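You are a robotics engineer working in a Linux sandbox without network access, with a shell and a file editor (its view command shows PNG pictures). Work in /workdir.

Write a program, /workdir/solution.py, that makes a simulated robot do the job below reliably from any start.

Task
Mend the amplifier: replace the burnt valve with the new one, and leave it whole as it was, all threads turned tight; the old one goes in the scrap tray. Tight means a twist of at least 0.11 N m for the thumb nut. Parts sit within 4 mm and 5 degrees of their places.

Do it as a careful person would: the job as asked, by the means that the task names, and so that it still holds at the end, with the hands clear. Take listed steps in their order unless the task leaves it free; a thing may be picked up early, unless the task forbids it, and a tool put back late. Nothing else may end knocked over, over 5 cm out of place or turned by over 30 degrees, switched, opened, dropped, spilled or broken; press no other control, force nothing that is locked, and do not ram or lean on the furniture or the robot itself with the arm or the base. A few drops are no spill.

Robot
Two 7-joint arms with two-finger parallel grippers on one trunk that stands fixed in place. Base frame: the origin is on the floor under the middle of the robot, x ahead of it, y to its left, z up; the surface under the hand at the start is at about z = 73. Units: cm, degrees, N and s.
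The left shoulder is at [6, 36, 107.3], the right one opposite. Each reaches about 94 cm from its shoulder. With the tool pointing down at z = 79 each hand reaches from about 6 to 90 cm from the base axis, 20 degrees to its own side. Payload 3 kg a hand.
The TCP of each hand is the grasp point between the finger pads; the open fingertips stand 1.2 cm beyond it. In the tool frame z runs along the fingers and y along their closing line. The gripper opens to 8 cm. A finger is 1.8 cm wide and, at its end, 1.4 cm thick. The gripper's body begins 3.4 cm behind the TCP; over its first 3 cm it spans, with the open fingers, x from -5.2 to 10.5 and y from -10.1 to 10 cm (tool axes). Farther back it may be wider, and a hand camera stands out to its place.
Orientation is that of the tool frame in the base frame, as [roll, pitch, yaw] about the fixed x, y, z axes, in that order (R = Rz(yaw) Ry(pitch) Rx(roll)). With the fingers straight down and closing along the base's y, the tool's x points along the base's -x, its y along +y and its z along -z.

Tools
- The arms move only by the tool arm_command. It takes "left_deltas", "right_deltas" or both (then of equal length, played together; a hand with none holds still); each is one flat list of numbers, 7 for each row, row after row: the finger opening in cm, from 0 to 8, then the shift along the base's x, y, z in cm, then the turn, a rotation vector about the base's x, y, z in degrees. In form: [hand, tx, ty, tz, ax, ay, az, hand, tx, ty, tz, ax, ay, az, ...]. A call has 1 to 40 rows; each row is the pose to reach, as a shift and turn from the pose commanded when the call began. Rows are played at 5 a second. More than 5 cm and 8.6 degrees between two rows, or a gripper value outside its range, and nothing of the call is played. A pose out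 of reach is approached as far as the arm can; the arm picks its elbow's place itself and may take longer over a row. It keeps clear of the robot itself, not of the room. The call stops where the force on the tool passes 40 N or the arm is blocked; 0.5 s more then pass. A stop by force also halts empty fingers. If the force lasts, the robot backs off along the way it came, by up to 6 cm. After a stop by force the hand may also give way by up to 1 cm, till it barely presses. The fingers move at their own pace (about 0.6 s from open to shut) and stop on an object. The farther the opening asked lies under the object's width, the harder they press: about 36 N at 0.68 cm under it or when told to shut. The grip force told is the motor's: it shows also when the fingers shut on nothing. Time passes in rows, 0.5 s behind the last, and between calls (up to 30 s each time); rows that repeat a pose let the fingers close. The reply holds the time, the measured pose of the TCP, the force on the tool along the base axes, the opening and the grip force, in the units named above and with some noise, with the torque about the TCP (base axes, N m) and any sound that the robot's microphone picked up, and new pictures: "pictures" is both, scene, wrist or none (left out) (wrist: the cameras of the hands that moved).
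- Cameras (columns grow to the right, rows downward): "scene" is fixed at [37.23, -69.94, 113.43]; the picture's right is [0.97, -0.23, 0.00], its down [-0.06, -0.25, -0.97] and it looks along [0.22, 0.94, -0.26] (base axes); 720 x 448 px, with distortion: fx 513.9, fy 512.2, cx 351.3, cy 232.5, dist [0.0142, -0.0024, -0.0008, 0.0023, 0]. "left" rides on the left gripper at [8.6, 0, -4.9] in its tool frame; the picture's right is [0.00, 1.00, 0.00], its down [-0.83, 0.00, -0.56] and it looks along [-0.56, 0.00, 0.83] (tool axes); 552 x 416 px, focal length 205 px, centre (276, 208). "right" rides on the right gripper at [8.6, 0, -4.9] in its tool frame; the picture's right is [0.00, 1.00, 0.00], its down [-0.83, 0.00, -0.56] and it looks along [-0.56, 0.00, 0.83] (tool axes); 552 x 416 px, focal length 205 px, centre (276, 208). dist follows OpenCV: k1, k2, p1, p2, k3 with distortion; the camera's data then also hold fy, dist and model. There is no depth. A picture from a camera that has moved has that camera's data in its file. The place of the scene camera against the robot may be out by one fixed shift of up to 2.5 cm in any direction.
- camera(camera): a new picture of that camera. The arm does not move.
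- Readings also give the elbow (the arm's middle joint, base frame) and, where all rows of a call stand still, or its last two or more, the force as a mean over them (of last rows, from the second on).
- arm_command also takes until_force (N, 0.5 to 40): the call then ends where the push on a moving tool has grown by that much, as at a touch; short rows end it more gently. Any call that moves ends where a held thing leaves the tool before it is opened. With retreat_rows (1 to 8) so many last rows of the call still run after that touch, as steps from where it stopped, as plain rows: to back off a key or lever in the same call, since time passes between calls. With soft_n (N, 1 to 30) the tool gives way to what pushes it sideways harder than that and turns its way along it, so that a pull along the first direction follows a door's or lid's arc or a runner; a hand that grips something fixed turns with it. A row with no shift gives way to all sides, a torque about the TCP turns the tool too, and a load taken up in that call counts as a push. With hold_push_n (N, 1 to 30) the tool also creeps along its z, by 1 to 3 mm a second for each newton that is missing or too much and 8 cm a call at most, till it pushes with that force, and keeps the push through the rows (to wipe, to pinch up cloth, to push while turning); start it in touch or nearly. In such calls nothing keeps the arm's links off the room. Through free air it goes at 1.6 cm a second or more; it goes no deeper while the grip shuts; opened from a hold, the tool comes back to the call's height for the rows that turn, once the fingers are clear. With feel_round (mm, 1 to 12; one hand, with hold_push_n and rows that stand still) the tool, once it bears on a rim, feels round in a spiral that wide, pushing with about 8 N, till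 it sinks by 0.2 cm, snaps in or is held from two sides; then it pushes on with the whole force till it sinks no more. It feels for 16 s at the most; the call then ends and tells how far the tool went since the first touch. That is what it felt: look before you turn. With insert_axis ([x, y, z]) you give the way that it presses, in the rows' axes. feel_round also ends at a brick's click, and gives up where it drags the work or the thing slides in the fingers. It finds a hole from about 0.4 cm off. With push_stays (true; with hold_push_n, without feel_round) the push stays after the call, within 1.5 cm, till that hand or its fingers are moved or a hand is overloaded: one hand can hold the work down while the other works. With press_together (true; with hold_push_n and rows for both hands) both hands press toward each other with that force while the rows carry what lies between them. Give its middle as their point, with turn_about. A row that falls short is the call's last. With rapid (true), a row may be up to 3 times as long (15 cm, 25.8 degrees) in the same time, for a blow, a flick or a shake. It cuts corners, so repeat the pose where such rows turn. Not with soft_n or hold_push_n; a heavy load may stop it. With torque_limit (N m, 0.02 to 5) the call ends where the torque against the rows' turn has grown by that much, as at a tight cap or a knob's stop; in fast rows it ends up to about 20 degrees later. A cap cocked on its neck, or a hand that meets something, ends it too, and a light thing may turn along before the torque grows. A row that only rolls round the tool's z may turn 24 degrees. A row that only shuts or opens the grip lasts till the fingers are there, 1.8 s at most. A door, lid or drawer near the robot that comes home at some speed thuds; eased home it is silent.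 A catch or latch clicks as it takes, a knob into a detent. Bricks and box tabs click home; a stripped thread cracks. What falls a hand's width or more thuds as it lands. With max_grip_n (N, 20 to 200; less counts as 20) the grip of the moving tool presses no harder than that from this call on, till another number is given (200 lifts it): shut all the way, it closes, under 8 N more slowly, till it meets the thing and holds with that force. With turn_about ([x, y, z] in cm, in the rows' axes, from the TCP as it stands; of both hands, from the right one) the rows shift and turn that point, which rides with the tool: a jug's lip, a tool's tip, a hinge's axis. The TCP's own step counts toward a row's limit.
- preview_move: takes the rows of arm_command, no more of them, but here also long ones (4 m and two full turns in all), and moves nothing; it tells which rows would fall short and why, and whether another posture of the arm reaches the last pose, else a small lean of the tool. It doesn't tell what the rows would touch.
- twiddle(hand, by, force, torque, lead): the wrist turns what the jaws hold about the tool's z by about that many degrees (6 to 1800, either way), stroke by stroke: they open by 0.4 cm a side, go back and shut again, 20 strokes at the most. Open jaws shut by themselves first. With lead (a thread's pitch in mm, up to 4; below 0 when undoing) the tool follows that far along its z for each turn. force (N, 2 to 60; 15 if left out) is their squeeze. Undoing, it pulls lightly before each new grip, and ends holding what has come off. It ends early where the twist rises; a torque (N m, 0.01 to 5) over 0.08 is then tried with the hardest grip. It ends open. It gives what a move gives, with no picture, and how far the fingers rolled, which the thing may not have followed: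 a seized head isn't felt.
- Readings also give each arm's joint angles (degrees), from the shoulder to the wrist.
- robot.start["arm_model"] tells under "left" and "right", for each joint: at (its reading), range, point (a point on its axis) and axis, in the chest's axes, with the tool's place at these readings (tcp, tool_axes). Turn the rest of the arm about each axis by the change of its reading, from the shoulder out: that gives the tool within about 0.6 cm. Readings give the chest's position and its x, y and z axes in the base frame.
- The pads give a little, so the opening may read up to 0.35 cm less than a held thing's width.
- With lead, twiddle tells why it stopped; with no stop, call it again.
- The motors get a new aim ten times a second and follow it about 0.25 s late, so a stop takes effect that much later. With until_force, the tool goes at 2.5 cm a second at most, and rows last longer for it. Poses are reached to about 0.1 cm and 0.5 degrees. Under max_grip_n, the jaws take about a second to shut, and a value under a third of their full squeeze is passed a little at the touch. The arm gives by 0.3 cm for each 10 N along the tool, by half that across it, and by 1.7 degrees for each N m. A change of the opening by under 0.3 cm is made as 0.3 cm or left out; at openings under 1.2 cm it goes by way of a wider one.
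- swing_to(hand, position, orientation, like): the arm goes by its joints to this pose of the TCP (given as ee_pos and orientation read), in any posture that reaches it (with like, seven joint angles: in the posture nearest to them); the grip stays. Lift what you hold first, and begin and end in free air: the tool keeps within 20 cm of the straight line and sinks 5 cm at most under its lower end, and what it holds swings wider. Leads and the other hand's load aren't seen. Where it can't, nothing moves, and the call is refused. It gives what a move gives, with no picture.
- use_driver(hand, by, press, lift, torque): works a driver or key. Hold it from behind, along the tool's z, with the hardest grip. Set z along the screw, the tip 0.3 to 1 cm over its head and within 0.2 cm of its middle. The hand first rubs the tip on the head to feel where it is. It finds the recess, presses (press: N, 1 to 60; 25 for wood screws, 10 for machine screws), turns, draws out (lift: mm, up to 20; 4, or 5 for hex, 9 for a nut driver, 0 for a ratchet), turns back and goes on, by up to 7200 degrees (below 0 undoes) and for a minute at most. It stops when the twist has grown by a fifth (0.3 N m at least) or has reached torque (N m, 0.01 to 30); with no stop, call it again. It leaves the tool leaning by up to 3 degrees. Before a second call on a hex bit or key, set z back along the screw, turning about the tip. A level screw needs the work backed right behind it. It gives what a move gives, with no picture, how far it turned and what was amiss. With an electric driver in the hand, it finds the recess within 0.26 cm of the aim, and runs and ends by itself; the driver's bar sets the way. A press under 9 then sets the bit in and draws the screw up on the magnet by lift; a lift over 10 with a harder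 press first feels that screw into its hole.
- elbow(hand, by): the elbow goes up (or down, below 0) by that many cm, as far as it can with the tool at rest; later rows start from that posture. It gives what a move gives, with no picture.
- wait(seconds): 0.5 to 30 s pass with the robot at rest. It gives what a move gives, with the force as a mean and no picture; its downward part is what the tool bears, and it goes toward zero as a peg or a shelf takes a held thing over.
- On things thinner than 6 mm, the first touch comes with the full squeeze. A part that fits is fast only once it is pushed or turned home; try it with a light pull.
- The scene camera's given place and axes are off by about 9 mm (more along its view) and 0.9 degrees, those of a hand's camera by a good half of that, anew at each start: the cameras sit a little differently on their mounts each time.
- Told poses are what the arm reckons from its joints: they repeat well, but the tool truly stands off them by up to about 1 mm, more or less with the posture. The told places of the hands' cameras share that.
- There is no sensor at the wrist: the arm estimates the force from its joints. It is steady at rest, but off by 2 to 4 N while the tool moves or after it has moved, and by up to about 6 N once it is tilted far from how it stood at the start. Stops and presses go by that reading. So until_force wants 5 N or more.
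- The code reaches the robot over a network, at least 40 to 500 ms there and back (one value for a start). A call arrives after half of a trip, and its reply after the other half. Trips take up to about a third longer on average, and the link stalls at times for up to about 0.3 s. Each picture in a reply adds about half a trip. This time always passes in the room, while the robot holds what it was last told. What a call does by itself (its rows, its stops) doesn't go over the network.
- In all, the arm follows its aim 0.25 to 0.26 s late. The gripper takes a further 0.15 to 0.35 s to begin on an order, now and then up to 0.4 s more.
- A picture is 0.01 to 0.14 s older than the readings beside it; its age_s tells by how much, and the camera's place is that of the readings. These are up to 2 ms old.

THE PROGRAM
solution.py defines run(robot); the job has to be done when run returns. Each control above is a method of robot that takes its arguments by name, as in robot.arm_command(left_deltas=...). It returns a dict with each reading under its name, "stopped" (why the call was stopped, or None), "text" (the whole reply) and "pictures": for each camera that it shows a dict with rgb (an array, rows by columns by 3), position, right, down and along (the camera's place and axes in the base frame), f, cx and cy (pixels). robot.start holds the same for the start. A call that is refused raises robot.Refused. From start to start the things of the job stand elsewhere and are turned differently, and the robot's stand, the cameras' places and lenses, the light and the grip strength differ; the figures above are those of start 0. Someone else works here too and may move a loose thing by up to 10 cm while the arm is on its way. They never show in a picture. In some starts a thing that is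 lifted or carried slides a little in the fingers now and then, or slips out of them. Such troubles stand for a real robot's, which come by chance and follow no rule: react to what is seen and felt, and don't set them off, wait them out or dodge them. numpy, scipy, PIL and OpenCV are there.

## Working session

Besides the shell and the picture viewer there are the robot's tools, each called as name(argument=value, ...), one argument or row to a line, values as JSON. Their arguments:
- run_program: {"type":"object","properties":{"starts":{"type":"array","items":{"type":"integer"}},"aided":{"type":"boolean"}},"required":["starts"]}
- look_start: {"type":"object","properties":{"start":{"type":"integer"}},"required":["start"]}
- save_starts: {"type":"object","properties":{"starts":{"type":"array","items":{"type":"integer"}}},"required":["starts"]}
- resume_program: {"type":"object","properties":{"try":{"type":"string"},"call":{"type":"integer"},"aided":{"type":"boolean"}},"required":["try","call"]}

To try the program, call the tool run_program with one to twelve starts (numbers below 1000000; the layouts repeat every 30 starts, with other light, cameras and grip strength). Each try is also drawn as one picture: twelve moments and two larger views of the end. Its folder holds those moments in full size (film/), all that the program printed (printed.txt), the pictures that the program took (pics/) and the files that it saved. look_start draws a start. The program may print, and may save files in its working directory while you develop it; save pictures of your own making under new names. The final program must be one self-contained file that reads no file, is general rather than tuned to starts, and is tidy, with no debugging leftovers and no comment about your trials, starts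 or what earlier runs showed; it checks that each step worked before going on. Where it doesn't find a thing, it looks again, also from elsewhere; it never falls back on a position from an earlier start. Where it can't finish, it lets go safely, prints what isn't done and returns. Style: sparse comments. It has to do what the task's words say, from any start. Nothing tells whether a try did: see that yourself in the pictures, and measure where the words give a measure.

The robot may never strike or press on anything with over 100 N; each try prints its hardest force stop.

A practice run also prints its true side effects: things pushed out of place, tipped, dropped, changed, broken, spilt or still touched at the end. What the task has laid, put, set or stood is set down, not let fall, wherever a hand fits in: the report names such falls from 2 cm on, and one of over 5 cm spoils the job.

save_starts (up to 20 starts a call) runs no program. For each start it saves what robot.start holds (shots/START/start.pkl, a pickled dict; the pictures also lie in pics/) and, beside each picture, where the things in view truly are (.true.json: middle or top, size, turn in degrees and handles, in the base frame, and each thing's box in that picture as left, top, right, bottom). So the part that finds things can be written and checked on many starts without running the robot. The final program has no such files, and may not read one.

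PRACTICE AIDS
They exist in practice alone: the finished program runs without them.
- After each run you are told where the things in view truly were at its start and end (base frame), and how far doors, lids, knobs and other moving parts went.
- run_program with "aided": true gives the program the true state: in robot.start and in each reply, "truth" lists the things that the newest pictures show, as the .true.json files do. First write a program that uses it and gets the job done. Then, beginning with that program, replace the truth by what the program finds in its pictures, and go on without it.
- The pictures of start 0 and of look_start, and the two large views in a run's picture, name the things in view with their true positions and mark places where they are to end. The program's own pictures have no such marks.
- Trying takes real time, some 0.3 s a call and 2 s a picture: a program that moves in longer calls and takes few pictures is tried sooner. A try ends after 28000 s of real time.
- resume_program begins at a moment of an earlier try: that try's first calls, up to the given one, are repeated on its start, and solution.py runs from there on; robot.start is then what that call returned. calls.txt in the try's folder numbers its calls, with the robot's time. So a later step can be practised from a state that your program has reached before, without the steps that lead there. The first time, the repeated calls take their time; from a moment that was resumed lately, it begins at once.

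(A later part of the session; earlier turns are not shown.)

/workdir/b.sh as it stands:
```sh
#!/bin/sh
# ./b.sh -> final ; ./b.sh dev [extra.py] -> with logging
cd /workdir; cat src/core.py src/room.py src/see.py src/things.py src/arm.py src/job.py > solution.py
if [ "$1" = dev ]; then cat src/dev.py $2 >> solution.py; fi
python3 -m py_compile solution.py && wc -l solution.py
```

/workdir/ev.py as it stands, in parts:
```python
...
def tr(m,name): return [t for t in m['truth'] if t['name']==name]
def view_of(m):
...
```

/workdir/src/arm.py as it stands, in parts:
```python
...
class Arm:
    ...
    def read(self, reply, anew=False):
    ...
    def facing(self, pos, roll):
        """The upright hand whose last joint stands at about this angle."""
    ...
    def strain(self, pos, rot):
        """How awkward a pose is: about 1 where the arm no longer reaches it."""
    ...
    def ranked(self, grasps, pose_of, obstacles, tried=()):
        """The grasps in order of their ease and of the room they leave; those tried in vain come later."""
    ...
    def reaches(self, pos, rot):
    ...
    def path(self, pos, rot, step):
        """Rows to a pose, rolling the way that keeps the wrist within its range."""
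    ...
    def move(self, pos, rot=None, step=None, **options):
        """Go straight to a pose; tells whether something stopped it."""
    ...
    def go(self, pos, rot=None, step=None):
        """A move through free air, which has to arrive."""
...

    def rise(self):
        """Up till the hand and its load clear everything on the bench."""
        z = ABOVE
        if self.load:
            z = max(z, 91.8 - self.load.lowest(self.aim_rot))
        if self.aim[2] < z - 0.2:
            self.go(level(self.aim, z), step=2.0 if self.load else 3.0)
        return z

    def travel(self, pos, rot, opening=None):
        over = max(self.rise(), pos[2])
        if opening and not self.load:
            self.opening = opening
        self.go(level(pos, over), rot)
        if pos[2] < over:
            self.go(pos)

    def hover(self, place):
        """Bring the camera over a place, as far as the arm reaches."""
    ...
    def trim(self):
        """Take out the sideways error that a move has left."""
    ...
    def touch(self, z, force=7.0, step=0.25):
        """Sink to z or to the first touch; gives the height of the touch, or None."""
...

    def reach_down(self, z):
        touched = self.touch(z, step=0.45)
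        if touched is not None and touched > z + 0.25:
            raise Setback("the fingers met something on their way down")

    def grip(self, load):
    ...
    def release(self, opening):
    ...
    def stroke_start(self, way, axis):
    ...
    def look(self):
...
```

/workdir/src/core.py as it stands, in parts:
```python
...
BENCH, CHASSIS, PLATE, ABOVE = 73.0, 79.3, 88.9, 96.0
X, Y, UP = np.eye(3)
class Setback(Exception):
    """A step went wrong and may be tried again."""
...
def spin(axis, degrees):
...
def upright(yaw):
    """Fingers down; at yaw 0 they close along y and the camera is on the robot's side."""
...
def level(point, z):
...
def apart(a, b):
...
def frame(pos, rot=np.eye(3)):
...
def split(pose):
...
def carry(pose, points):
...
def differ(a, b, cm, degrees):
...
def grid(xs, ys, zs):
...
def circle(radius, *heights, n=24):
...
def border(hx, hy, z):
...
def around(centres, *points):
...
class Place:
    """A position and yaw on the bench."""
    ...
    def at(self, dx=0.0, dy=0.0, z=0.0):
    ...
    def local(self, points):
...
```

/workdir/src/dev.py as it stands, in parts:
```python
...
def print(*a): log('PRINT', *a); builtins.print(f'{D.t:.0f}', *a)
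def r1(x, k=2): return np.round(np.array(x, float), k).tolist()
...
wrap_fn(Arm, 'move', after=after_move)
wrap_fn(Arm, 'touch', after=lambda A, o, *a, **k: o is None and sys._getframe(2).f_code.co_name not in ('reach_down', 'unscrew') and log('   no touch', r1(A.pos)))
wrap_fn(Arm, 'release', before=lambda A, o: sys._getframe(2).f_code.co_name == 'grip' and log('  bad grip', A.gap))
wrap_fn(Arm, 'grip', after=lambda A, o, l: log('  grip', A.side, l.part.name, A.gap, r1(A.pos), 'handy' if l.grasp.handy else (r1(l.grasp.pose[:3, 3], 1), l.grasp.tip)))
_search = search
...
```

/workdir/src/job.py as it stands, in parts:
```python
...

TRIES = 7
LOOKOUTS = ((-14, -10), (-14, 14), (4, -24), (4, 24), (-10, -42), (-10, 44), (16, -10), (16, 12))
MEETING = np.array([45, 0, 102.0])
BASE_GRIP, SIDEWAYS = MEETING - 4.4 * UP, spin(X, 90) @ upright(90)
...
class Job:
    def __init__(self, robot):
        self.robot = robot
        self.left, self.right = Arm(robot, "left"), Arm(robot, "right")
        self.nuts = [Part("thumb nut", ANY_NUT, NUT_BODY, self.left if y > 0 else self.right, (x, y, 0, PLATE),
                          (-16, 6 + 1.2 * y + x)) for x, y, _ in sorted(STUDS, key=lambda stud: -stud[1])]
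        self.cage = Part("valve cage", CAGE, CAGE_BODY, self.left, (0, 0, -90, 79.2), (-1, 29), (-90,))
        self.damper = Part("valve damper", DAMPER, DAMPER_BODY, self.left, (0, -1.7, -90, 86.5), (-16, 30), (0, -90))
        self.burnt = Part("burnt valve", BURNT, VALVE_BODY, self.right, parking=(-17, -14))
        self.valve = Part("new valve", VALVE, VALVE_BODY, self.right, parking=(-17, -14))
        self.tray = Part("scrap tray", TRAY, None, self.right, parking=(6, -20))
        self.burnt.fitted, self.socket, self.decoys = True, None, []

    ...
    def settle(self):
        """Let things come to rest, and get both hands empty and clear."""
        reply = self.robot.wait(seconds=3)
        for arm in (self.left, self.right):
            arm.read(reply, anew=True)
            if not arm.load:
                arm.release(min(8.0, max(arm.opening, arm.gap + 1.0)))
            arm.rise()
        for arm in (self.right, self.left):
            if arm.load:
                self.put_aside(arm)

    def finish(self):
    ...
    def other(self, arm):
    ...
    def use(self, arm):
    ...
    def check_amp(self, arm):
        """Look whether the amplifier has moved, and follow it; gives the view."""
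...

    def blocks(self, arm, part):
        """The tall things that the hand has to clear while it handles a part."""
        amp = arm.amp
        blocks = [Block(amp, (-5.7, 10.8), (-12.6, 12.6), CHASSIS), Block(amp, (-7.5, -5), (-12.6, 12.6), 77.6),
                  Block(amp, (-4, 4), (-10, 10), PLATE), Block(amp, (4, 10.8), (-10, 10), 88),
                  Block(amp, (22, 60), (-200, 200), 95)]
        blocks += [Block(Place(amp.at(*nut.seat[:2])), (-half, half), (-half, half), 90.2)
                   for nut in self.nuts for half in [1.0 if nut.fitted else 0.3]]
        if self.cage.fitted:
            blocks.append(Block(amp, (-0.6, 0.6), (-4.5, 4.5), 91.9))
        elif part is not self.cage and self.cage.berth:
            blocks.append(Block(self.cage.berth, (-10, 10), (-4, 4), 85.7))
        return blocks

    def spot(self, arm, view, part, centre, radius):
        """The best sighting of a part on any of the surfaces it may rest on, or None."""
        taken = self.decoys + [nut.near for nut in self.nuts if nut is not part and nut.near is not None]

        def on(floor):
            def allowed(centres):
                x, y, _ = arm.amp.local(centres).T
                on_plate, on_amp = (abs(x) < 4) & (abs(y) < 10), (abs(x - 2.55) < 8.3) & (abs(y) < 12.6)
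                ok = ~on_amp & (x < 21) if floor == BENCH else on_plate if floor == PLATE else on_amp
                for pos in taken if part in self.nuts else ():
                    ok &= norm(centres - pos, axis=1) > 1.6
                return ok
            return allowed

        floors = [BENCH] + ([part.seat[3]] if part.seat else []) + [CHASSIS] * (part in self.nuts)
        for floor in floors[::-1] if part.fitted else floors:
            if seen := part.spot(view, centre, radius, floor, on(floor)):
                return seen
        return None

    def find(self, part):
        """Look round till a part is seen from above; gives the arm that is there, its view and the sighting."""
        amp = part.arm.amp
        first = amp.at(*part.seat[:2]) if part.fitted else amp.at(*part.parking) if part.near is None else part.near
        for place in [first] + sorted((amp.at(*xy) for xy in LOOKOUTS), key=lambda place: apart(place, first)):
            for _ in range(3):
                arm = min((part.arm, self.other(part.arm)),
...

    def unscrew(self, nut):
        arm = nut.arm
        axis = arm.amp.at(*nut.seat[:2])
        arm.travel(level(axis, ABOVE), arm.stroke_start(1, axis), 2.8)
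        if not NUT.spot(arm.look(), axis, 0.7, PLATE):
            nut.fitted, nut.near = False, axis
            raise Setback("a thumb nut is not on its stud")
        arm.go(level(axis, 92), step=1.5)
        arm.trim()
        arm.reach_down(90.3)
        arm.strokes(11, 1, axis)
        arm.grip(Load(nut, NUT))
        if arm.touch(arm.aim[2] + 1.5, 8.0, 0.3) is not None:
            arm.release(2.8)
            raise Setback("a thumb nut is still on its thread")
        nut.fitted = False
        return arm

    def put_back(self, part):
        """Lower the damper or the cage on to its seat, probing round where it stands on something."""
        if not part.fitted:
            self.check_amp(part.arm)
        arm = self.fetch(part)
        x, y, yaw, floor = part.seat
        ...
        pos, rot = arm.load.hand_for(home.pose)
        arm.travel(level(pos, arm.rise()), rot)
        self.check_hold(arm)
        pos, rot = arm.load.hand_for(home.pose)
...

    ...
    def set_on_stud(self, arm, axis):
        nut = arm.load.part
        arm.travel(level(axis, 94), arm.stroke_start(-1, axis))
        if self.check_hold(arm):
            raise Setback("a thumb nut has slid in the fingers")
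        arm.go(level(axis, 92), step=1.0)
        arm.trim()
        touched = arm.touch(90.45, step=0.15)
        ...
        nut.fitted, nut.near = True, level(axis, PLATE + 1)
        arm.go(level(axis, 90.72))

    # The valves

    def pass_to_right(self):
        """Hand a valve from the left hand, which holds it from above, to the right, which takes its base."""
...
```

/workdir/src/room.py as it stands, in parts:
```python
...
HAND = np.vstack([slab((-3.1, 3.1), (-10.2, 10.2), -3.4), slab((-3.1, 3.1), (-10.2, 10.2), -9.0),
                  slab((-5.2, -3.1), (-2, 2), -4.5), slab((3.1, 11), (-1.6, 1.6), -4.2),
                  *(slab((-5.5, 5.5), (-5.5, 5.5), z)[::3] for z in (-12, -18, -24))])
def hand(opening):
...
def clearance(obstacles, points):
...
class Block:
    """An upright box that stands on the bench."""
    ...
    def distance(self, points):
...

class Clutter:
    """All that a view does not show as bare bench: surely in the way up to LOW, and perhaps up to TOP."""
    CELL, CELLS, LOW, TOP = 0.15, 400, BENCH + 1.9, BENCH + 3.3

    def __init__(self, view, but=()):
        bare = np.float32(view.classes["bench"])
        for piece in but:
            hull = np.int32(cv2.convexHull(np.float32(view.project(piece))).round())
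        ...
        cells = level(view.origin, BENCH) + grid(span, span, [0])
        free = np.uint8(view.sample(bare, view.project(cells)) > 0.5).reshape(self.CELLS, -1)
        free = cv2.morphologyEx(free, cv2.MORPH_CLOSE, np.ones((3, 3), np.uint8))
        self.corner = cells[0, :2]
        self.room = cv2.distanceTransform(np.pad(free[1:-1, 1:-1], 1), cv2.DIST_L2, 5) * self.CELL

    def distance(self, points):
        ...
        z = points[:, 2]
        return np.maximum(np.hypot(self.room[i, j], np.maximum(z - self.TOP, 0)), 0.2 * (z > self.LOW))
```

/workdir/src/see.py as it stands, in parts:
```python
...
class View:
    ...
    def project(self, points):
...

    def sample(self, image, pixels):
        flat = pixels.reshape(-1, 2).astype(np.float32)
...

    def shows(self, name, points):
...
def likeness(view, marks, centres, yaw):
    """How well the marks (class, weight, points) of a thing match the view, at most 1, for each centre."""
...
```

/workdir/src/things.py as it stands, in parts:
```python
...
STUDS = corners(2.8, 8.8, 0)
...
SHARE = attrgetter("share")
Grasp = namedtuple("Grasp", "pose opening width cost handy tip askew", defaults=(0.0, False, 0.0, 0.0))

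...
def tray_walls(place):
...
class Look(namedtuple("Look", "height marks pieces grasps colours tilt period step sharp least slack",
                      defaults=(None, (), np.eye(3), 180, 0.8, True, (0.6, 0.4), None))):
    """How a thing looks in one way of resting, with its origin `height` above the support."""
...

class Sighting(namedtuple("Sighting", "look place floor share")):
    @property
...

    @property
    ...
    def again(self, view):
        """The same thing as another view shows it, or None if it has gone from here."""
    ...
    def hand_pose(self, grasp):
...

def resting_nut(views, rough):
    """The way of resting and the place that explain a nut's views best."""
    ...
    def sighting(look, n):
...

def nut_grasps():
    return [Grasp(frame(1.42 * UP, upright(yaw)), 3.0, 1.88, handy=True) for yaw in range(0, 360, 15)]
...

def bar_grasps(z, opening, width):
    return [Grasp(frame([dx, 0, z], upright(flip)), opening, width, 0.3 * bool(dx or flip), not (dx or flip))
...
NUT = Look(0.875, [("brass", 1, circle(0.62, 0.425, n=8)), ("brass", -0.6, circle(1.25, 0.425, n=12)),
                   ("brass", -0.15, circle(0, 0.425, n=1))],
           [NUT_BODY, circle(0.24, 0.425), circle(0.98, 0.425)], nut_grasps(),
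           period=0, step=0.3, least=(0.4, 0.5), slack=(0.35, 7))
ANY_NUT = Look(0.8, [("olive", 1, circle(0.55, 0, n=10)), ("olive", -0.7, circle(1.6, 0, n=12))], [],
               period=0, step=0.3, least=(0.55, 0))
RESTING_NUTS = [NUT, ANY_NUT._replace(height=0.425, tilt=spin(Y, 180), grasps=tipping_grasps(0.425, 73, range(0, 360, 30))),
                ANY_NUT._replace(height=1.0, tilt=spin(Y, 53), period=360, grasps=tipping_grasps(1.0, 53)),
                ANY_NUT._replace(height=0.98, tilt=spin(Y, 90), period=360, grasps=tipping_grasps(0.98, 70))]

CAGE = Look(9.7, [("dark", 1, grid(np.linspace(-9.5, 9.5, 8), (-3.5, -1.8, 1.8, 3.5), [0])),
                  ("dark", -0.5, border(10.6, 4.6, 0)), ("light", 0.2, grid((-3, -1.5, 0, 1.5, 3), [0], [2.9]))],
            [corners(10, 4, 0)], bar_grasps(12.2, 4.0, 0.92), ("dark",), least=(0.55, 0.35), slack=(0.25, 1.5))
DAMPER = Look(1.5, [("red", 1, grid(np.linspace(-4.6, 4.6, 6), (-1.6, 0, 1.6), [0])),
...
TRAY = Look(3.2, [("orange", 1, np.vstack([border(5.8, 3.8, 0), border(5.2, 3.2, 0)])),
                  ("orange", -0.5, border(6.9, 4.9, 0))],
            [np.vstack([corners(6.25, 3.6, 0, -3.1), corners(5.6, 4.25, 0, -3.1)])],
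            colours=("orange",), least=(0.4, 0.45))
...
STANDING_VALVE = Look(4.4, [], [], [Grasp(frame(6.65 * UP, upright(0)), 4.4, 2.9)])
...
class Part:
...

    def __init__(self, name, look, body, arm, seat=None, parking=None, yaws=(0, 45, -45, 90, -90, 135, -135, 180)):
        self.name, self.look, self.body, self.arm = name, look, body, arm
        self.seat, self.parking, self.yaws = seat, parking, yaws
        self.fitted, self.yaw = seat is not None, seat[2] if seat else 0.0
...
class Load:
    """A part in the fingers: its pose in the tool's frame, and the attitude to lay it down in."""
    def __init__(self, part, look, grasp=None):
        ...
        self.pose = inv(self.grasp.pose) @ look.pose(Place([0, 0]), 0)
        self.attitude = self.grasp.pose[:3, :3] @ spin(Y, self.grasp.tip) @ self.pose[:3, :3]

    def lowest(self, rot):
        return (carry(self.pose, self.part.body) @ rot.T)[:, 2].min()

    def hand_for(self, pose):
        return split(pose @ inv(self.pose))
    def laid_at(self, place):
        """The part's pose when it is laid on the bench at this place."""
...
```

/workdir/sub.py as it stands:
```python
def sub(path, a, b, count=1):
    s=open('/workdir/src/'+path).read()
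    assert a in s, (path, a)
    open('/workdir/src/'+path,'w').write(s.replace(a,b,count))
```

View /workdir/v/a.png

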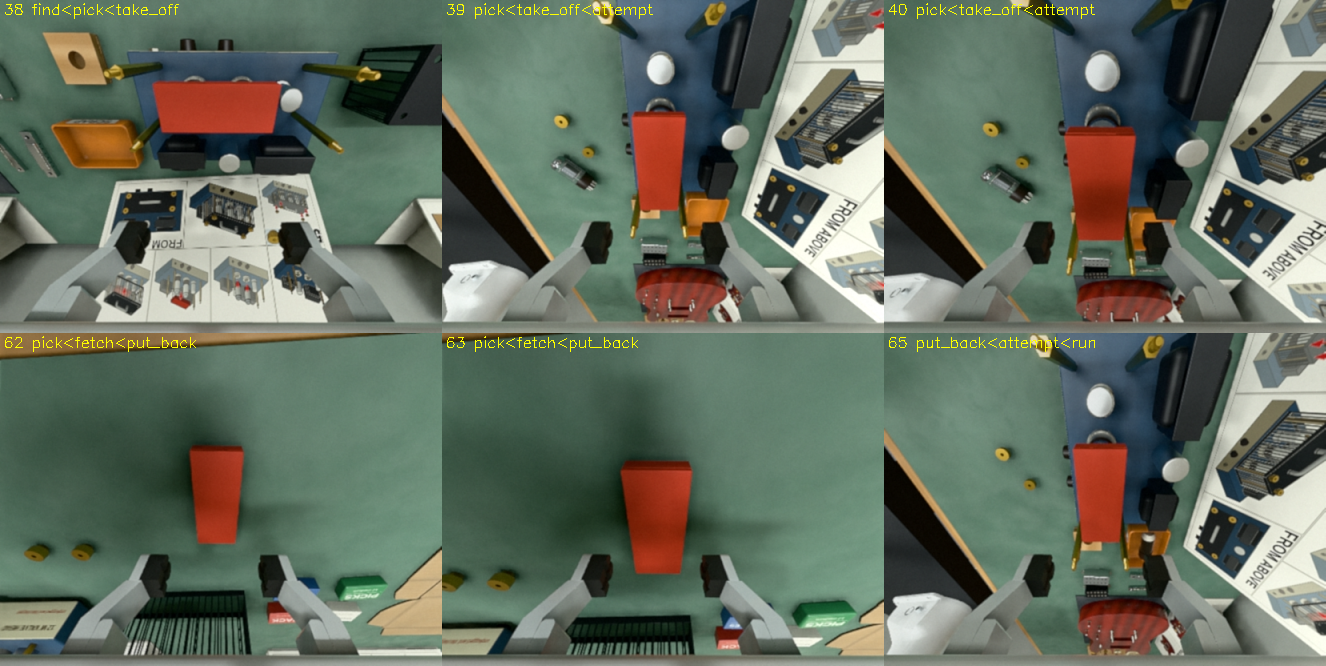

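```bash
cd /workdir && cp -r src v/src_028 && cat > p1.py <<'E'
from sub import sub
# ---- room
sub('room.py','''class Clutter:
    """All that a view does not show as bare bench: surely in the way up to LOW, and perhaps up to TOP."""
    CELL, CELLS, LOW, TOP = 0.15, 400, BENCH + 1.9, BENCH + 3.3

    def __init__(self, view, but=()):
''','''class Clutter:
    """All that a view does not show as bare bench: surely in the way up to `low`, and perhaps up to `top`."""
    CELL, CELLS = 0.15, 400

    def __init__(self, view, but=(), low=BENCH + 1.9, top=BENCH + 3.3, where=None):
        self.low, self.top = low, top
''')
sub('room.py','''        free = np.uint8(view.sample(bare, view.project(cells)) > 0.5).reshape(self.CELLS, -1)
        free = cv2.morphologyEx(free, cv2.MORPH_CLOSE, np.ones((3, 3), np.uint8))
        self.corner = cells[0, :2]
        self.room = cv2.distanceTransform(np.pad(free[1:-1, 1:-1], 1), cv2.DIST_L2, 5) * self.CELL
''','''        free = (view.sample(bare, view.project(cells)) > 0.5) | (~where(cells) if where else False)
        free = cv2.morphologyEx(np.uint8(free).reshape(self.CELLS, -1), cv2.MORPH_CLOSE, np.ones((3, 3), np.uint8))
        self.corner = cells[0, :2]
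        self.room = cv2.distanceTransform(free, cv2.DIST_L2, 5) * self.CELL
''')
sub('room.py','''np.maximum(z - self.TOP, 0)), 0.2 * (z > self.LOW))''','''np.maximum(z - self.top, 0)), 0.2 * (z > self.low))''')
# ---- things
sub('things.py','''"pose opening width cost handy tip askew", defaults=(0.0, False, 0.0, 0.0))''','''"pose opening width cost handy turn askew", defaults=(0.0, False, np.eye(3), 0.0))''')
sub('things.py','''class Sighting(namedtuple''','''class CageLook(Look):
    def held(self, view, pose):
        """The held cage's pose, from where the foot of its handle stands out from the dark plate."""
        way = np.sign((view.origin - pose[:3, 3]) @ pose[:3, 0])
        xs = np.arange(6.5, 1.0, -0.02)
        line = view.sample(view.rgb.mean(2), view.project(carry(pose, grid(way * xs, (-0.15, 0, 0.15), [0]))))
        line = line.reshape(len(xs), -1).mean(1)
        rise = line[6:] - line[:-6]
        first = np.argmax(rise > 0.4 * rise.max())
        foot = xs[3 + first + rise[first:first + 8].argmax()]
        return pose @ frame(way * (foot - 3.95) * X) if rise.max() > 20 else None


class Sighting(namedtuple''')
sub('things.py','CAGE = Look(9.7, [("dark", 1, grid(np.linspace(-9.5, 9.5, 8), (-3.5, -1.8, 1.8, 3.5), [0])),\n                  ("dark", -0.5, border(10.6, 4.6, 0)), ("light", 0.2, grid((-3, -1.5, 0, 1.5, 3), [0], [2.9]))],\n            [corners',
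 'CAGE = CageLook(9.7, [("dark", 1, grid(np.linspace(-9.5, 9.5, 8), (-3.5, -1.8, 1.8, 3.5), [0])),\n                      ("dark", -0.5, border(10.6, 4.6, 0)), ("light", 0.2, grid((-3, -1.5, 0, 1.5, 3), [0], [2.9]))],\n                [corners')
s=open('src/things.py').read()
a=s.index('def nut_grasps():'); b=s.index('def bar_grasps')
s=s[:a]+'''def pinch(height, yaw, flip, lean):
    """The hand, leaning about its closing line, with a small thing at this height well between its pads."""
    inward = spin(Y, lean) @ [-0.7, 0, 0.7] if lean else UP
    corner = spin(Y, lean) @ [0.9 * bool(lean), 0, -1.2]
    pos = height * UP - inward * (height - 0.12) / inward[2] - corner
    return frame(0, spin(UP, yaw)) @ frame(pos, spin(Y, lean) @ upright(flip))


def rescue_grasps(height):
    """Pinches from any side that get a nut out of a corner or from far away."""
    return [Grasp(pinch(height, yaw, flip, lean), 3.0, 1.3, 0.7 + 0.004 * lean, askew=0.7)
            for yaw, flip, lean in product(range(0, 360, 30), (0, 180), (0, 25, 48)) if lean or not flip]


def nut_grasps():
    return [Grasp(frame(1.42 * UP, upright(yaw)), 3.0, 1.88, handy=True) for yaw in range(0, 360, 15)] + rescue_grasps(0.875)


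def tipping_grasps(height, turn, yaws=(0,)):
    """Leaning pinches from which the wrist turns a nut's top upward."""
    return [Grasp(pinch(height, yaw, flip, share * turn), 3.0, 1.88, turn=spin(spin(UP, yaw) @ Y, -turn))
            for yaw, (flip, share) in product(yaws, ((0, 0.66), (180, 0.34)))] + rescue_grasps(height)


'''+s[b:]
open('src/things.py','w').write(s)
sub('things.py','self.attitude = self.grasp.pose[:3, :3] @ spin(Y, self.grasp.tip) @ self.pose[:3, :3]','self.attitude = self.grasp.turn @ look.tilt')
sub('things.py','''    def lowest(self, rot):
        return (carry(self.pose, self.part.body) @ rot.T)[:, 2].min()

''','')
# ---- arm
sub('arm.py','''    def rise(self):
        """Up till the hand and its load clear everything on the bench."""
        z = ABOVE
        if self.load:
            z = max(z, 91.8 - self.load.lowest(self.aim_rot))
''','''    def body(self):
        """Points on the hand and its load, in the tool's frame."""
        return np.vstack([hand(self.gap)] + ([carry(self.load.pose, self.load.part.body)] if self.load else []))

    def rise(self, *rots):
        """Up till the hand and its load clear everything on the bench, also in these attitudes."""
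        z = max(ABOVE, *(92.5 - (self.body() @ rot[2]).min() for rot in (self.aim_rot, *rots)))
''')
sub('arm.py','over = max(self.rise(), pos[2])','over = max(self.rise(rot), pos[2])')
sub('arm.py','''    def reach_down(self, z):
        touched = self.touch(z, step=0.45)
        if touched is not None and touched > z + 0.25:
            raise Setback("the fingers met something on their way down")
''','''    def reach(self, shift):
        goal = self.aim + shift
        if self.move(goal, step=0.45, until_force=7) and (goal - self.pos) @ shift > 0.25 * norm(shift):
            raise Setback("the fingers met something on their way in")

    def reach_down(self, z):
        self.reach((z - self.aim[2]) * UP)
''')
sub('dev.py',"not in ('reach_down', 'unscrew')","not in ('unscrew',)")
sub('dev.py',"(r1(l.grasp.pose[:3, 3], 1), l.grasp.tip)","(r1(l.grasp.pose[:3, 3], 1), 'z', r1(A.rot[:, 2]), 'turn', round(np.degrees(Rotation.from_matrix(l.grasp.turn).magnitude())))")
# ---- job
s=open('src/job.py').read()
a=s.index('    def blocks(self'); b=s.index('    def unscrew(self')
s=s[:a]+'''    def blocks(self, arm, part):
        """The tall things that the hand has to clear while it handles a part."""
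        amp = arm.amp
        blocks = [Block(amp, (-5.7, 10.8), (-12.6, 12.6), CHASSIS), Block(amp, (-7.5, -5), (-12.6, 12.6), 77.6),
                  Block(amp, (-4, 4), (-10, 10), PLATE), Block(amp, (4, 10), (-9.5, 9.5), 87)]
        blocks += [Block(Place(amp.at(*nut.seat[:2])), (-half, half), (-half, half), 90.2)
                   for nut in self.nuts for half in [1.0 if nut.fitted else 0.3]]
        if self.cage.fitted:
            blocks.append(Block(amp, (-0.6, 0.6), (-4.5, 4.5), 91.9))
        elif part is not self.cage and self.cage.berth:
            blocks.append(Block(self.cage.berth, (-10, 10), (-4, 4), 85.7))
        return blocks

    def surroundings(self, arm, view, part, but=()):
        """The blocks and all else that a view shows on the bench; what stands at its back may be tall."""
        return self.blocks(arm, part) + [
            Clutter(view, but), Clutter(view, but, 95, 95, lambda cells: arm.amp.local(cells)[:, 0] > BACK)]

    def spot(self, arm, view, part, centre, radius):
        """The best sighting of a part on any of the surfaces it may rest on, or None."""
        others = [arm.amp.at(*nut.seat[:2], 89.8) if nut.fitted else nut.near for nut in self.nuts if nut is not part]
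        studs = carry(arm.amp.pose(), around(STUDS, grid([0], [0], range(80, 91))))

        def on(floor):
            def allowed(centres):
                x, y, _ = arm.amp.local(centres).T
                on_plate, on_amp = (abs(x) < 4) & (abs(y) < 10), (abs(x - 2.55) < 8.3) & (abs(y) < 12.6)
                ok = {BENCH: ~on_amp, CHASSIS: on_amp & ~(on_plate & self.cage.fitted)}.get(floor, on_plate)
                if part not in self.nuts:
                    return ok & (x < BACK + 2)
                ok &= (x < BACK) | (view.shows("bench", centres[:, None] + circle(2, 0, n=8)).mean(1) > 0.45)
                return (ok & ~view.in_line(centres, others + self.decoys, 1.6)
                        & ~view.in_line(centres, studs if floor < PLATE else (), 0.8))
            return allowed

        floors = [BENCH] + [CHASSIS] * (part in self.nuts) + ([part.seat[3]] if part.seat else [])
        sightings = (part.spot(view, centre, radius, floor, on(floor)) for floor in floors[-1 if part.fitted else 0:])
        return max(filter(None, sightings), key=SHARE, default=None)

    def close_in(self, part, place):
        """Look at a place and follow a sighting till it lies below; gives the arm, its view and the sighting."""
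        for _ in range(3):
            arm = min((part.arm, self.other(part.arm)),
                      key=lambda arm: max(apart(place, arm.shoulder), 77) if part is not self.tray else 0)
            self.use(arm).hover(place)
            view = arm.look()
            seen = self.spot(arm, view, part, place, 2.5)
            if not seen or seen.share < part.sure:
                seen = max(filter(None, (seen, self.spot(arm, view, part, place, 24))), key=SHARE, default=None)
            if not seen:
                break
            if apart(seen.pos, place) < 6:
                return arm, view, seen
            place = seen.pos
        return None

    def find(self, part):
        """Look round till a part is seen for sure, or else take the best of the doubtful sightings."""
        amp, doubtful = part.arm.amp, []
        first = amp.at(*part.seat[:2]) if part.fitted else amp.at(*part.parking) if part.near is None else part.near
        for place in [first] + sorted((amp.at(*xy) for xy in LOOKOUTS), key=lambda place: apart(place, first)):
            found = self.close_in(part, place)
            if found and found[2].share >= part.sure:
                break
            doubtful += [found[2]] if found else []
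        else:
            found = doubtful and self.close_in(part, max(doubtful, key=SHARE).pos)
        if not found:
            self.decoys = []
            raise Setback(f"the {part.name} is not to be found")
        part.near, part.yaw = found[2].pos, found[2].place.yaw
        return found

    # Picking up and laying down

    def inspect(self, arm, view, rough, obstacles):
        """Look at a nut from two more sides to tell which way up it rests."""
        def above(grasp):
            return frame(8 * UP) @ rough.hand_pose(grasp)

        self.decoys.append(rough.pos)
        views, sides = [view], arm.ranked(NUT.grasps, above, obstacles)
        second = next(side for side in sides if differ(side.pose, sides[0].pose, 3, 55))
        for side in (second, sides[0]):
            pose = above(side)
            while clearance(obstacles, carry(pose, hand(side.opening))) < 0.2:
                pose = frame(UP) @ pose
            arm.travel(*split(pose), side.opening)
            views.append(arm.look())
        seen = resting_nut(views, rough)
        if seen.share < 0.5:
            raise Setback("what looked like a thumb nut is not one, or has moved")
        self.decoys.pop()
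        return seen

    def plan_grasp(self, part, arm, view, seen):
        """The best grasp that there is room and reach for, and the sighting that it belongs to."""
        obstacles = []
        if seen.floor == BENCH:
            tray = TRAY.spot(view, seen.pos, 14)
            obstacles = self.surroundings(arm, view, part, [carry(seen.pose, part.body)])
            obstacles += tray_walls(tray.place) if tray else []
        if part in self.nuts:
            obstacles = obstacles or self.blocks(arm, part)
            seen = self.inspect(arm, view, seen, obstacles)
        for grasp in arm.ranked(seen.look.grasps, seen.hand_pose, obstacles, part.tried)[:12]:
            pose = seen.hand_pose(grasp)
            if clearance(obstacles, carry(pose, hand(grasp.opening))) > -0.3 and arm.reaches(*split(pose)):
                part.tried.append(pose)
                return seen, grasp
        raise Setback(f"the {part.name} lies where no hand gets at it")

    def pick(self, part, found, aside=False):
        """Take a part that has been found; tells whether its own arm now holds it the way it is fitted."""
        arm = found[0]
        seen, grasp = self.plan_grasp(part, *found)
        load, ready = Load(part, seen.look, grasp), arm is part.arm and grasp.handy and not aside
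        berth = (seen.place if seen.floor == BENCH else part.berth) if ready else self.free_place(arm, load, seen)
        pos, rot = split(seen.hand_pose(grasp))
        back = 3.5 * (UP if rot[2, 2] < -0.96 else -rot[:, 2])
        self.use(arm).travel(pos + back + 3.5 * UP, rot, grasp.opening)
        if closer := seen.again(arm.look()):
            pos, rot = split(closer.hand_pose(grasp))
            arm.go(pos + back, rot, 2.0)
        if not closer or not closer.again(arm.look()):
            raise Setback(f"the {part.name} is no longer where it was seen")
        arm.trim()
        arm.reach(pos - level(pos + back, arm.aim[2]))
        arm.grip(load)
        part.fitted, part.berth, part.tried = False, berth, []
        arm.go(arm.aim + 2.5 * UP, step=0.7)
        return ready

    def fetch(self, part):
        """Get a part into its own arm's fingers the way it is fitted, laying it out anew where that is needed."""
        for _ in range(TRIES):
            found = self.find(part)
            if self.pick(part, found):
                return found[0]
            self.put_aside(found[0])
        raise Setback(f"the {part.name} could not be laid out for a good grasp")

    def convey(self, arm, pos, rot):
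        """Carry the load to a pose, no higher than the things on the way demand."""
        self.use(arm)
        rows = [(None, arm.aim, arm.aim_rot)] + arm.path(pos, rot, 2.0)
        swept = np.vstack([carry(frame(level(at, 0), turn), arm.body()) for _, at, turn in rows])
        blocks = self.blocks(arm, arm.load.part) + [
            Block(arm.amp, (-200, 200), (-200, 200), 76.3 if apart(pos, arm.aim) < 15 else 82),
            Block(arm.amp, (BACK + 3, 200), (-200, 200), 95)]
        over = max(pos[2], arm.aim[2], *(block.top + 0.8 - swept[near, 2].min() for block in blocks
                                         if (near := block.distance(swept * [1, 1, 0]) < 1.0).any()))
        for goal, turn in ((level(arm.aim, over), arm.aim_rot), (level(pos, over), rot), (pos, rot)):
            if differ(frame(goal, turn), frame(arm.aim, arm.aim_rot), 0.05, 0.2):
                arm.go(goal, turn)

    def check_hold(self, arm):
        """Look whether the load has slid in the fingers, and follow it; tells whether it has."""
        load = arm.load
        seen = load.look.held(arm.look(), arm.pose @ load.pose)
        slid = seen is not None and differ(seen, arm.pose @ load.pose, *load.look.slack)
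        if slid:
            load.pose = inv(arm.pose) @ seen
        return slid

    def free_place(self, arm, load, seen=None):
        """The bare stretch of bench nearest to a part's parking place where the hand can lay it."""
        part = load.part
        for xy in (part.parking, *LOOKOUTS[:4]):
            wish = arm.amp.at(*xy, BENCH)
            self.use(arm).hover(wish)
            obstacles = self.surroundings(arm, arm.look(), part, [carry(seen.pose, part.body)] if seen else ())
            span = np.arange(-15, 15.1, 1.5)
            options = [(0.05 * apart(centre, wish) + 0.02 * k, Place(centre, yaw))
                       for centre in wish + grid(span, span, [0]) for k, yaw in enumerate(part.yaws)
                       if centre[0] > 39 and apart(centre, part.arm.shoulder) < 72]
            best = None
            for cost, place in sorted(options, key=lambda option: option[0]):
                if best and cost > best[0]:
                    break
                pose = load.laid_at(place)
                pos, rot = load.hand_for(pose)
                cost += arm.strain(pos, rot) + part.arm.strain(place.at(), upright(place.yaw))
                footprint = carry(pose, part.body) * [1, 1, 0] + BENCH * UP
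                if (cost < (best or [1.8])[0] and clearance(obstacles, footprint) > 2.8
                        and clearance(obstacles, carry(frame(pos, rot), HAND)) > 0.6 and arm.reaches(pos, rot)):
                    best = cost, place
            if best:
                return best[1]
        raise Setback(f"there is no room to lay the {part.name} down")

    def put_aside(self, arm):
        part = arm.load.part
        if arm is self.left and arm.load.look is STANDING_VALVE:
            arm = self.pass_to_right()
        load = arm.load
        part.berth = berth = part.berth or self.free_place(arm, load)
        pos, rot = load.hand_for(load.laid_at(berth))
        self.convey(arm, pos + 4.5 * UP, rot)
        touched = arm.touch(pos[2] - 0.8, step=0.4)
        if touched is not None and touched > pos[2] + 1.2:
            part.berth = Place(berth.xy + [-2, 3], berth.yaw) if part is self.cage else None
            raise Setback(f"the {part.name} met something on its way down")
        arm.release(load.grasp.opening)
        part.near, part.yaw = berth.at(z=BENCH + 1), berth.yaw
        arm.go(arm.aim + 4 * UP, step=1.2)

    # Stripping and rebuilding

    def take_off(self, part):
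        arm = part.arm
        if part.fitted and part in self.nuts:
            part.berth = self.free_place(arm, Load(part, NUT))
            self.unscrew(part)
        else:
            if part.fitted:
                self.check_amp(arm)
            found = arm, _, seen = self.find(part)
            if part in self.nuts and seen.floor == BENCH and seen.share >= part.sure:
                return
            self.pick(part, found, aside=True)
        self.put_aside(arm)

'''+s[b:]
open('src/job.py','w').write(s)
sub('job.py','''        arm = nut.arm
        axis = arm.amp.at(*nut.seat[:2])
        arm.travel(level(axis, ABOVE), arm.stroke_start(1, axis), 2.8)''','''        arm, load = nut.arm, Load(nut, NUT)
        self.check_amp(arm)
        axis = arm.amp.at(*nut.seat[:2])
        arm.travel(level(axis, ABOVE), arm.stroke_start(1, axis), 2.8)''')
sub('job.py','''        arm.grip(Load(nut, NUT))
        if arm.touch(arm.aim[2] + 1.5, 8.0, 0.3) is not None:
            arm.release(2.8)
            raise Setback("a thumb nut is still on its thread")
        nut.fitted = False
        return arm
''','''        arm.release(2.8)
        arm.go(arm.aim, upright(nut.berth.yaw))
        arm.grip(load)
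        if arm.touch(arm.aim[2] + 1.5, 8.0, 0.3) is not None:
            arm.release(2.8)
            raise Setback("a thumb nut is still on its thread")
        nut.fitted = False
''')
sub('job.py','''        arm.travel(level(pos, arm.rise()), rot)
        self.check_hold(arm)''','''        self.convey(arm, level(pos, 91 + pos[2] - floor), rot)
        self.check_hold(arm)''')
sub('job.py','''        arm.travel(level(axis, 94), arm.stroke_start(-1, axis))
        if self.check_hold(arm):
            raise Setback("a thumb nut has slid in the fingers")
        arm.go(level(axis, 92), step=1.0)
''','''        easy = arm.strain(axis, arm.aim_rot) < 0.3
        self.convey(arm, level(axis, 92.3), arm.aim_rot if easy else arm.facing(axis, -30))
        if self.check_hold(arm):
            raise Setback("a thumb nut has slid in the fingers")
''')
sub('job.py','''        arm.go(level(axis, 90.72))
''','''        arm.go(level(axis, 90.72))
        arm.go(arm.aim, arm.stroke_start(-1, axis))
''')
sub('job.py','''            arm.rise()
        for arm in (self.right, self.left):
            if arm.load:
                self.put_aside(arm)
''','''                arm.rise()
        for arm in (self.right, self.left):
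            if arm.load:
                self.put_aside(arm)
''')
sub('job.py','''TRIES = 7
LOOKOUTS = ((-14, -10), (-14, 14), (4, -24), (4, 24), (-10, -42), (-10, 44), (16, -10), (16, 12))
''','''TRIES, BACK = 7, 19
LOOKOUTS = ((-14, -10), (-14, 14), (4, -24), (4, 24), (-10, -42), (-10, 44), (16, -10), (16, 12), (-28, -16), (-28, 16),
            (14, -36), (14, 38))
''')
sub('job.py','(-16, 6 + 1.2 * y + x)) for x, y, _ in','(-16, 6 + 1.2 * y + x), sure=0.85) for x, y, _ in')
sub('things.py','''seat=None, parking=None, yaws=(0, 45, -45, 90, -90, 135, -135, 180)):''','''seat=None, parking=None, yaws=(0, 45, -45, 90, -90, 135, -135, 180), sure=0):''')
sub('things.py','''self.seat, self.parking, self.yaws = seat, parking, yaws''','''self.seat, self.parking, self.yaws, self.sure = seat, parking, yaws, sure''')
sub('see.py','''    def sample(self, image''','''    def in_line(self, centres, points, radius):
        """Which of the centres lie in a line of sight with one of the points."""
        rays = (centres - self.origin) / norm(centres - self.origin, axis=1, keepdims=True)
        misses = [norm(np.cross(rays, point - self.origin), axis=1) for point in points]
        return np.min(misses + [np.full(len(rays), np.inf)], 0) < radius

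    def sample(self, image''')
E
python3 p1.py && ./b.sh dev && python3 - <<'E'
import sys; sys.path.insert(0,'.')
from ev import *
import importlib.util
old={}
exec(''.join(open(f'v/src_028/{f}.py').read() for f in ('core','room','see','things')),old)
for k in (1,2,3):
    o=[g for g in old['RESTING_NUTS'][k].grasps if g.tip]; n=RESTING_NUTS[k].grasps
    for a,b in list(zip(o,n))[:4]:
        La=old['Load'](None,old['RESTING_NUTS'][k],a); Lb=Load(None,RESTING_NUTS[k],b)
        print(k,np.abs(a.pose-b.pose).max().round(3),np.abs(La.attitude-Lb.attitude).max().round(3),Lb.attitude[:,2].round(2))
E
```

```text
1547 solution.py
1 0.0 0.0 [ 0.96  0.   -0.29]
1 0.0 0.0 [ 0.96  0.   -0.29]
1 0.0 0.0 [ 0.83  0.48 -0.29]
1 0.0 0.0 [ 0.83  0.48 -0.29]
2 0.0 0.0 [0. 0. 1.]
2 0.0 0.0 [0. 0. 1.]
3 0.0 0.0 [0.34 0.   0.94]
3 0.0 0.0 [0.34 0.   0.94]
```

```bash
cd /workdir && cat > p2.py <<'E'
from sub import sub
s=open('src/room.py').read()
a=s.index('class Clutter:')
s=s[:a]+'''class Clutter:
    """All that a view does not show as bare bench: surely in the way up to LOW, and perhaps up to TOP."""
    CELL, CELLS, LOW, TOP, MARGIN = 0.15, 400, BENCH + 1.9, BENCH + 3.3, 0.0

    def __init__(self, view, but=(), where=None):
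        bare = np.float32(view.classes["bench"])
        for piece in but:
            hull = np.int32(cv2.convexHull(np.float32(view.project(piece))).round())
            cv2.fillConvexPoly(bare, hull, 1)
            cv2.polylines(bare, [hull], True, 1, 5)
        span = self.CELL * (np.arange(self.CELLS) - self.CELLS / 2)
        cells = level(view.origin, BENCH) + grid(span, span, [0])
        free = (view.sample(bare, view.project(cells)) > 0.5) | (~where(cells) if where else False)
        free = cv2.morphologyEx(np.uint8(free).reshape(self.CELLS, -1), cv2.MORPH_CLOSE, np.ones((3, 3), np.uint8))
        self.corner = cells[0, :2]
        self.room = cv2.distanceTransform(free, cv2.DIST_L2, 5) * self.CELL

    def distance(self, points):
        i, j = np.clip(((points[:, :2] - self.corner) / self.CELL).round().astype(int), 0, self.CELLS - 1).T
        gap = np.hypot(self.room[i, j], np.maximum(points[:, 2] - self.TOP, 0))
        return np.where(points[:, 2] > self.LOW, np.maximum(gap, 0.2), gap - self.MARGIN)


class TallClutter(Clutter):
    LOW, TOP, MARGIN = 95.0, 95.0, 0.6
'''
open('src/room.py','w').write(s)
sub('job.py','''        return self.blocks(arm, part) + [
            Clutter(view, but), Clutter(view, but, 95, 95, lambda cells: arm.amp.local(cells)[:, 0] > BACK)]''','''        return self.blocks(arm, part) + [Clutter(view, but),
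                                         TallClutter(view, but, lambda cells: arm.amp.local(cells)[:, 0] > BACK)]''')
sub('job.py','for floor in floors[-1 if part.fitted else 0:])','for floor in floors)')
sub('job.py','''        seen = resting_nut(views, rough)
''','''        seen = resting_nut(views, triangulate(views, rough))
''')
sub('things.py','''def resting_nut(views, rough):''','''def triangulate(views, rough):
    """A nut's sighting in the first view, moved along its line of sight if the other views show it there."""
    origin, floors = views[0].origin, np.append(np.arange(BENCH, PLATE + 1, 0.1), rough.floor)
    centres = origin + np.outer((floors + rough.look.height - origin[2]) / (rough.pos - origin)[2], rough.pos - origin)
    scores = np.mean([likeness(view, rough.look.marks, centres, 0) for view in views[1:]], 0)
    if scores[-1] > scores.max() - 0.25:
        return rough
    best = scores > scores.max() - 0.1
    floor = np.median(floors[best])
    floor = next((known for known in (BENCH, CHASSIS, PLATE) if abs(floor - known) < 0.7), floor)
    return Sighting(rough.look, Place(centres[np.abs(floors - floor).argmin()]), floor, scores.max())


def resting_nut(views, rough):''')
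E
python3 p2.py && ./b.sh dev && cat > t34.py <<'E'
from ev import *
import glob
# triangulate on logged inspect triples: true floor and deliberately wrong floor
for run in sorted(glob.glob('runs/028_start*'))[:6]:
    M=load(run)
    for i,m in enumerate(M[:-2]):
        if m['tag'].startswith('find') and M[i+1]['tag'].startswith('inspect') and M[i+2]['tag'].startswith('inspect'):
            V=[view_of(x) for x in M[i:i+3]]
            T=[t for t in tr(M[i+2],'thumb nut') if 'centre' in t]
            if not T: continue
            c=np.array(min(T,key=lambda t:apart(t['centre'],M[i+2]['pos']))['centre'])
            out=[]
            for fl in (BENCH,BENCH+1.8,CHASSIS):
                o=V[0].origin; p=o+(c-o)*(fl+.8-o[2])/(c[2]+.2-o[2])
                s=ANY_NUT.spot(V[0],p,1.0,fl)
                if s: r=triangulate(V,s); out.append((round(s.share,2),round(r.floor,1),round(apart(r.pos,c),2)))
            print(run[5:],m['n'],c,out)
E
python3 t34.py | sed 's/np.float64//g'
```

```text
1563 solution.py
028_start11 69 [42.6 22.8 73.6] [(1.0, 73.0, 0.21), (1.0, 73.0, 0.16), (1.0, 73.0, 0.13)]
028_start11 76 [42.6 28.3 73.6] [(0.99, 73.0, 0.42), (0.98, 73.0, 0.09), (0.98, 73.0, 0.23)]
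028_start11 83 [42.5  1.5 73.6] [(0.99, 73.0, 0.38), (0.98, 73.0, 0.38), (0.97, 73.0, 0.23)]
028_start11 90 [42.5  7.2 73.6] [(1.0, 73.0, 0.38), (1.0, 73.0, 0.37), (0.97, 73.0, 0.17)]
028_start12 73 [42.6 22.8 73.6] [(1.0, 73.0, 0.31), (1.0, 73.0, 0.32), (1.0, 73.0, 0.2)]
028_start12 80 [42.6 28.4 73.6] [(1.0, 73.0, 0.31), (1.0, 73.0, 0.31), (1.0, 73.0, 0.16)]
028_start12 87 [42.6 -1.3 73.6] [(1.0, 73.0, 0.24), (1.0, 73.0, 0.26), (1.0, 73.0, 0.09)]
028_start12 94 [39.7  2.8 73.6] [(1.0, 73.0, 0.35), (1.0, 73.0, 0.32), (1.0, 73.0, 0.14)]
028_start13 21 [55.8  0.2 89.5] [(0.64, 73.0, 22.66), (0.65, 74.8, 20.25), (0.71, 79.3, 11.46)]
028_start13 24 [55.8  0.2 89.5] [(0.6, 73.0, 21.61), (0.65, 74.8, 19.45), (0.72, 79.3, 10.73)]
028_start13 27 [55.8  0.2 89.5] [(0.65, 79.3, 13.19), (0.64, 74.8, 18.24), (0.73, 79.3, 10.44)]
028_start13 30 [55.8  0.2 89.5] [(0.82, 73.0, 21.0), (0.83, 74.8, 18.47), (0.85, 79.3, 12.62)]
028_start2 72 [42.6 22.7 73.6] [(1.0, 73.0, 0.31), (1.0, 73.0, 0.33), (1.0, 73.0, 0.16)]
028_start2 79 [42.7 28.3 73.6] [(1.0, 73.0, 0.32), (1.0, (73.8), 0.43), (1.0, 73.0, 0.16)]
028_start2 86 [42.6  1.6 73.6] [(1.0, 73.0, 0.34), (1.0, 73.0, 0.32), (1.0, 73.0, 0.17)]
028_start2 92 [38.9  5.6 73.6] [(1.0, 73.0, 0.3), (1.0, 73.0, 0.33), (1.0, 73.0, 0.17)]
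028_start2 99 [42.6  7.2 73.6] [(1.0, 73.0, 0.1), (1.0, 73.0, 0.13), (1.0, 73.0, 0.04)]
028_start5 31 [42.6 22.7 73.6] [(1.0, 73.0, 0.05), (1.0, 73.0, 0.11), (1.0, 73.0, 0.09)]
028_start5 36 [40.5 21.1 73.6] [(1.0, 73.0, 0.25), (1.0, 73.0, 0.26), (1.0, 73.0, 0.16)]
```

```bash
cd /workdir && grep -c triangulate src/job.py src/things.py && cat > p3.py <<'E'
from sub import sub
sub('job.py','''        if seen.floor == BENCH:
            tray = TRAY.spot(view, seen.pos, 14)''','''        if seen.floor == BENCH or part in self.nuts:
            tray = TRAY.spot(view, seen.pos, 14)''')
sub('job.py','''            obstacles = obstacles or self.blocks(arm, part)
''','')
E
python3 p3.py && ./b.sh dev && python3 -m pyflakes solution.py 2>&1 | head; python3 -m py_compile solution.py && echo ok
```

```text
src/job.py:1
src/things.py:1
1562 solution.py
python3.13: No module named pyflakes
ok
```

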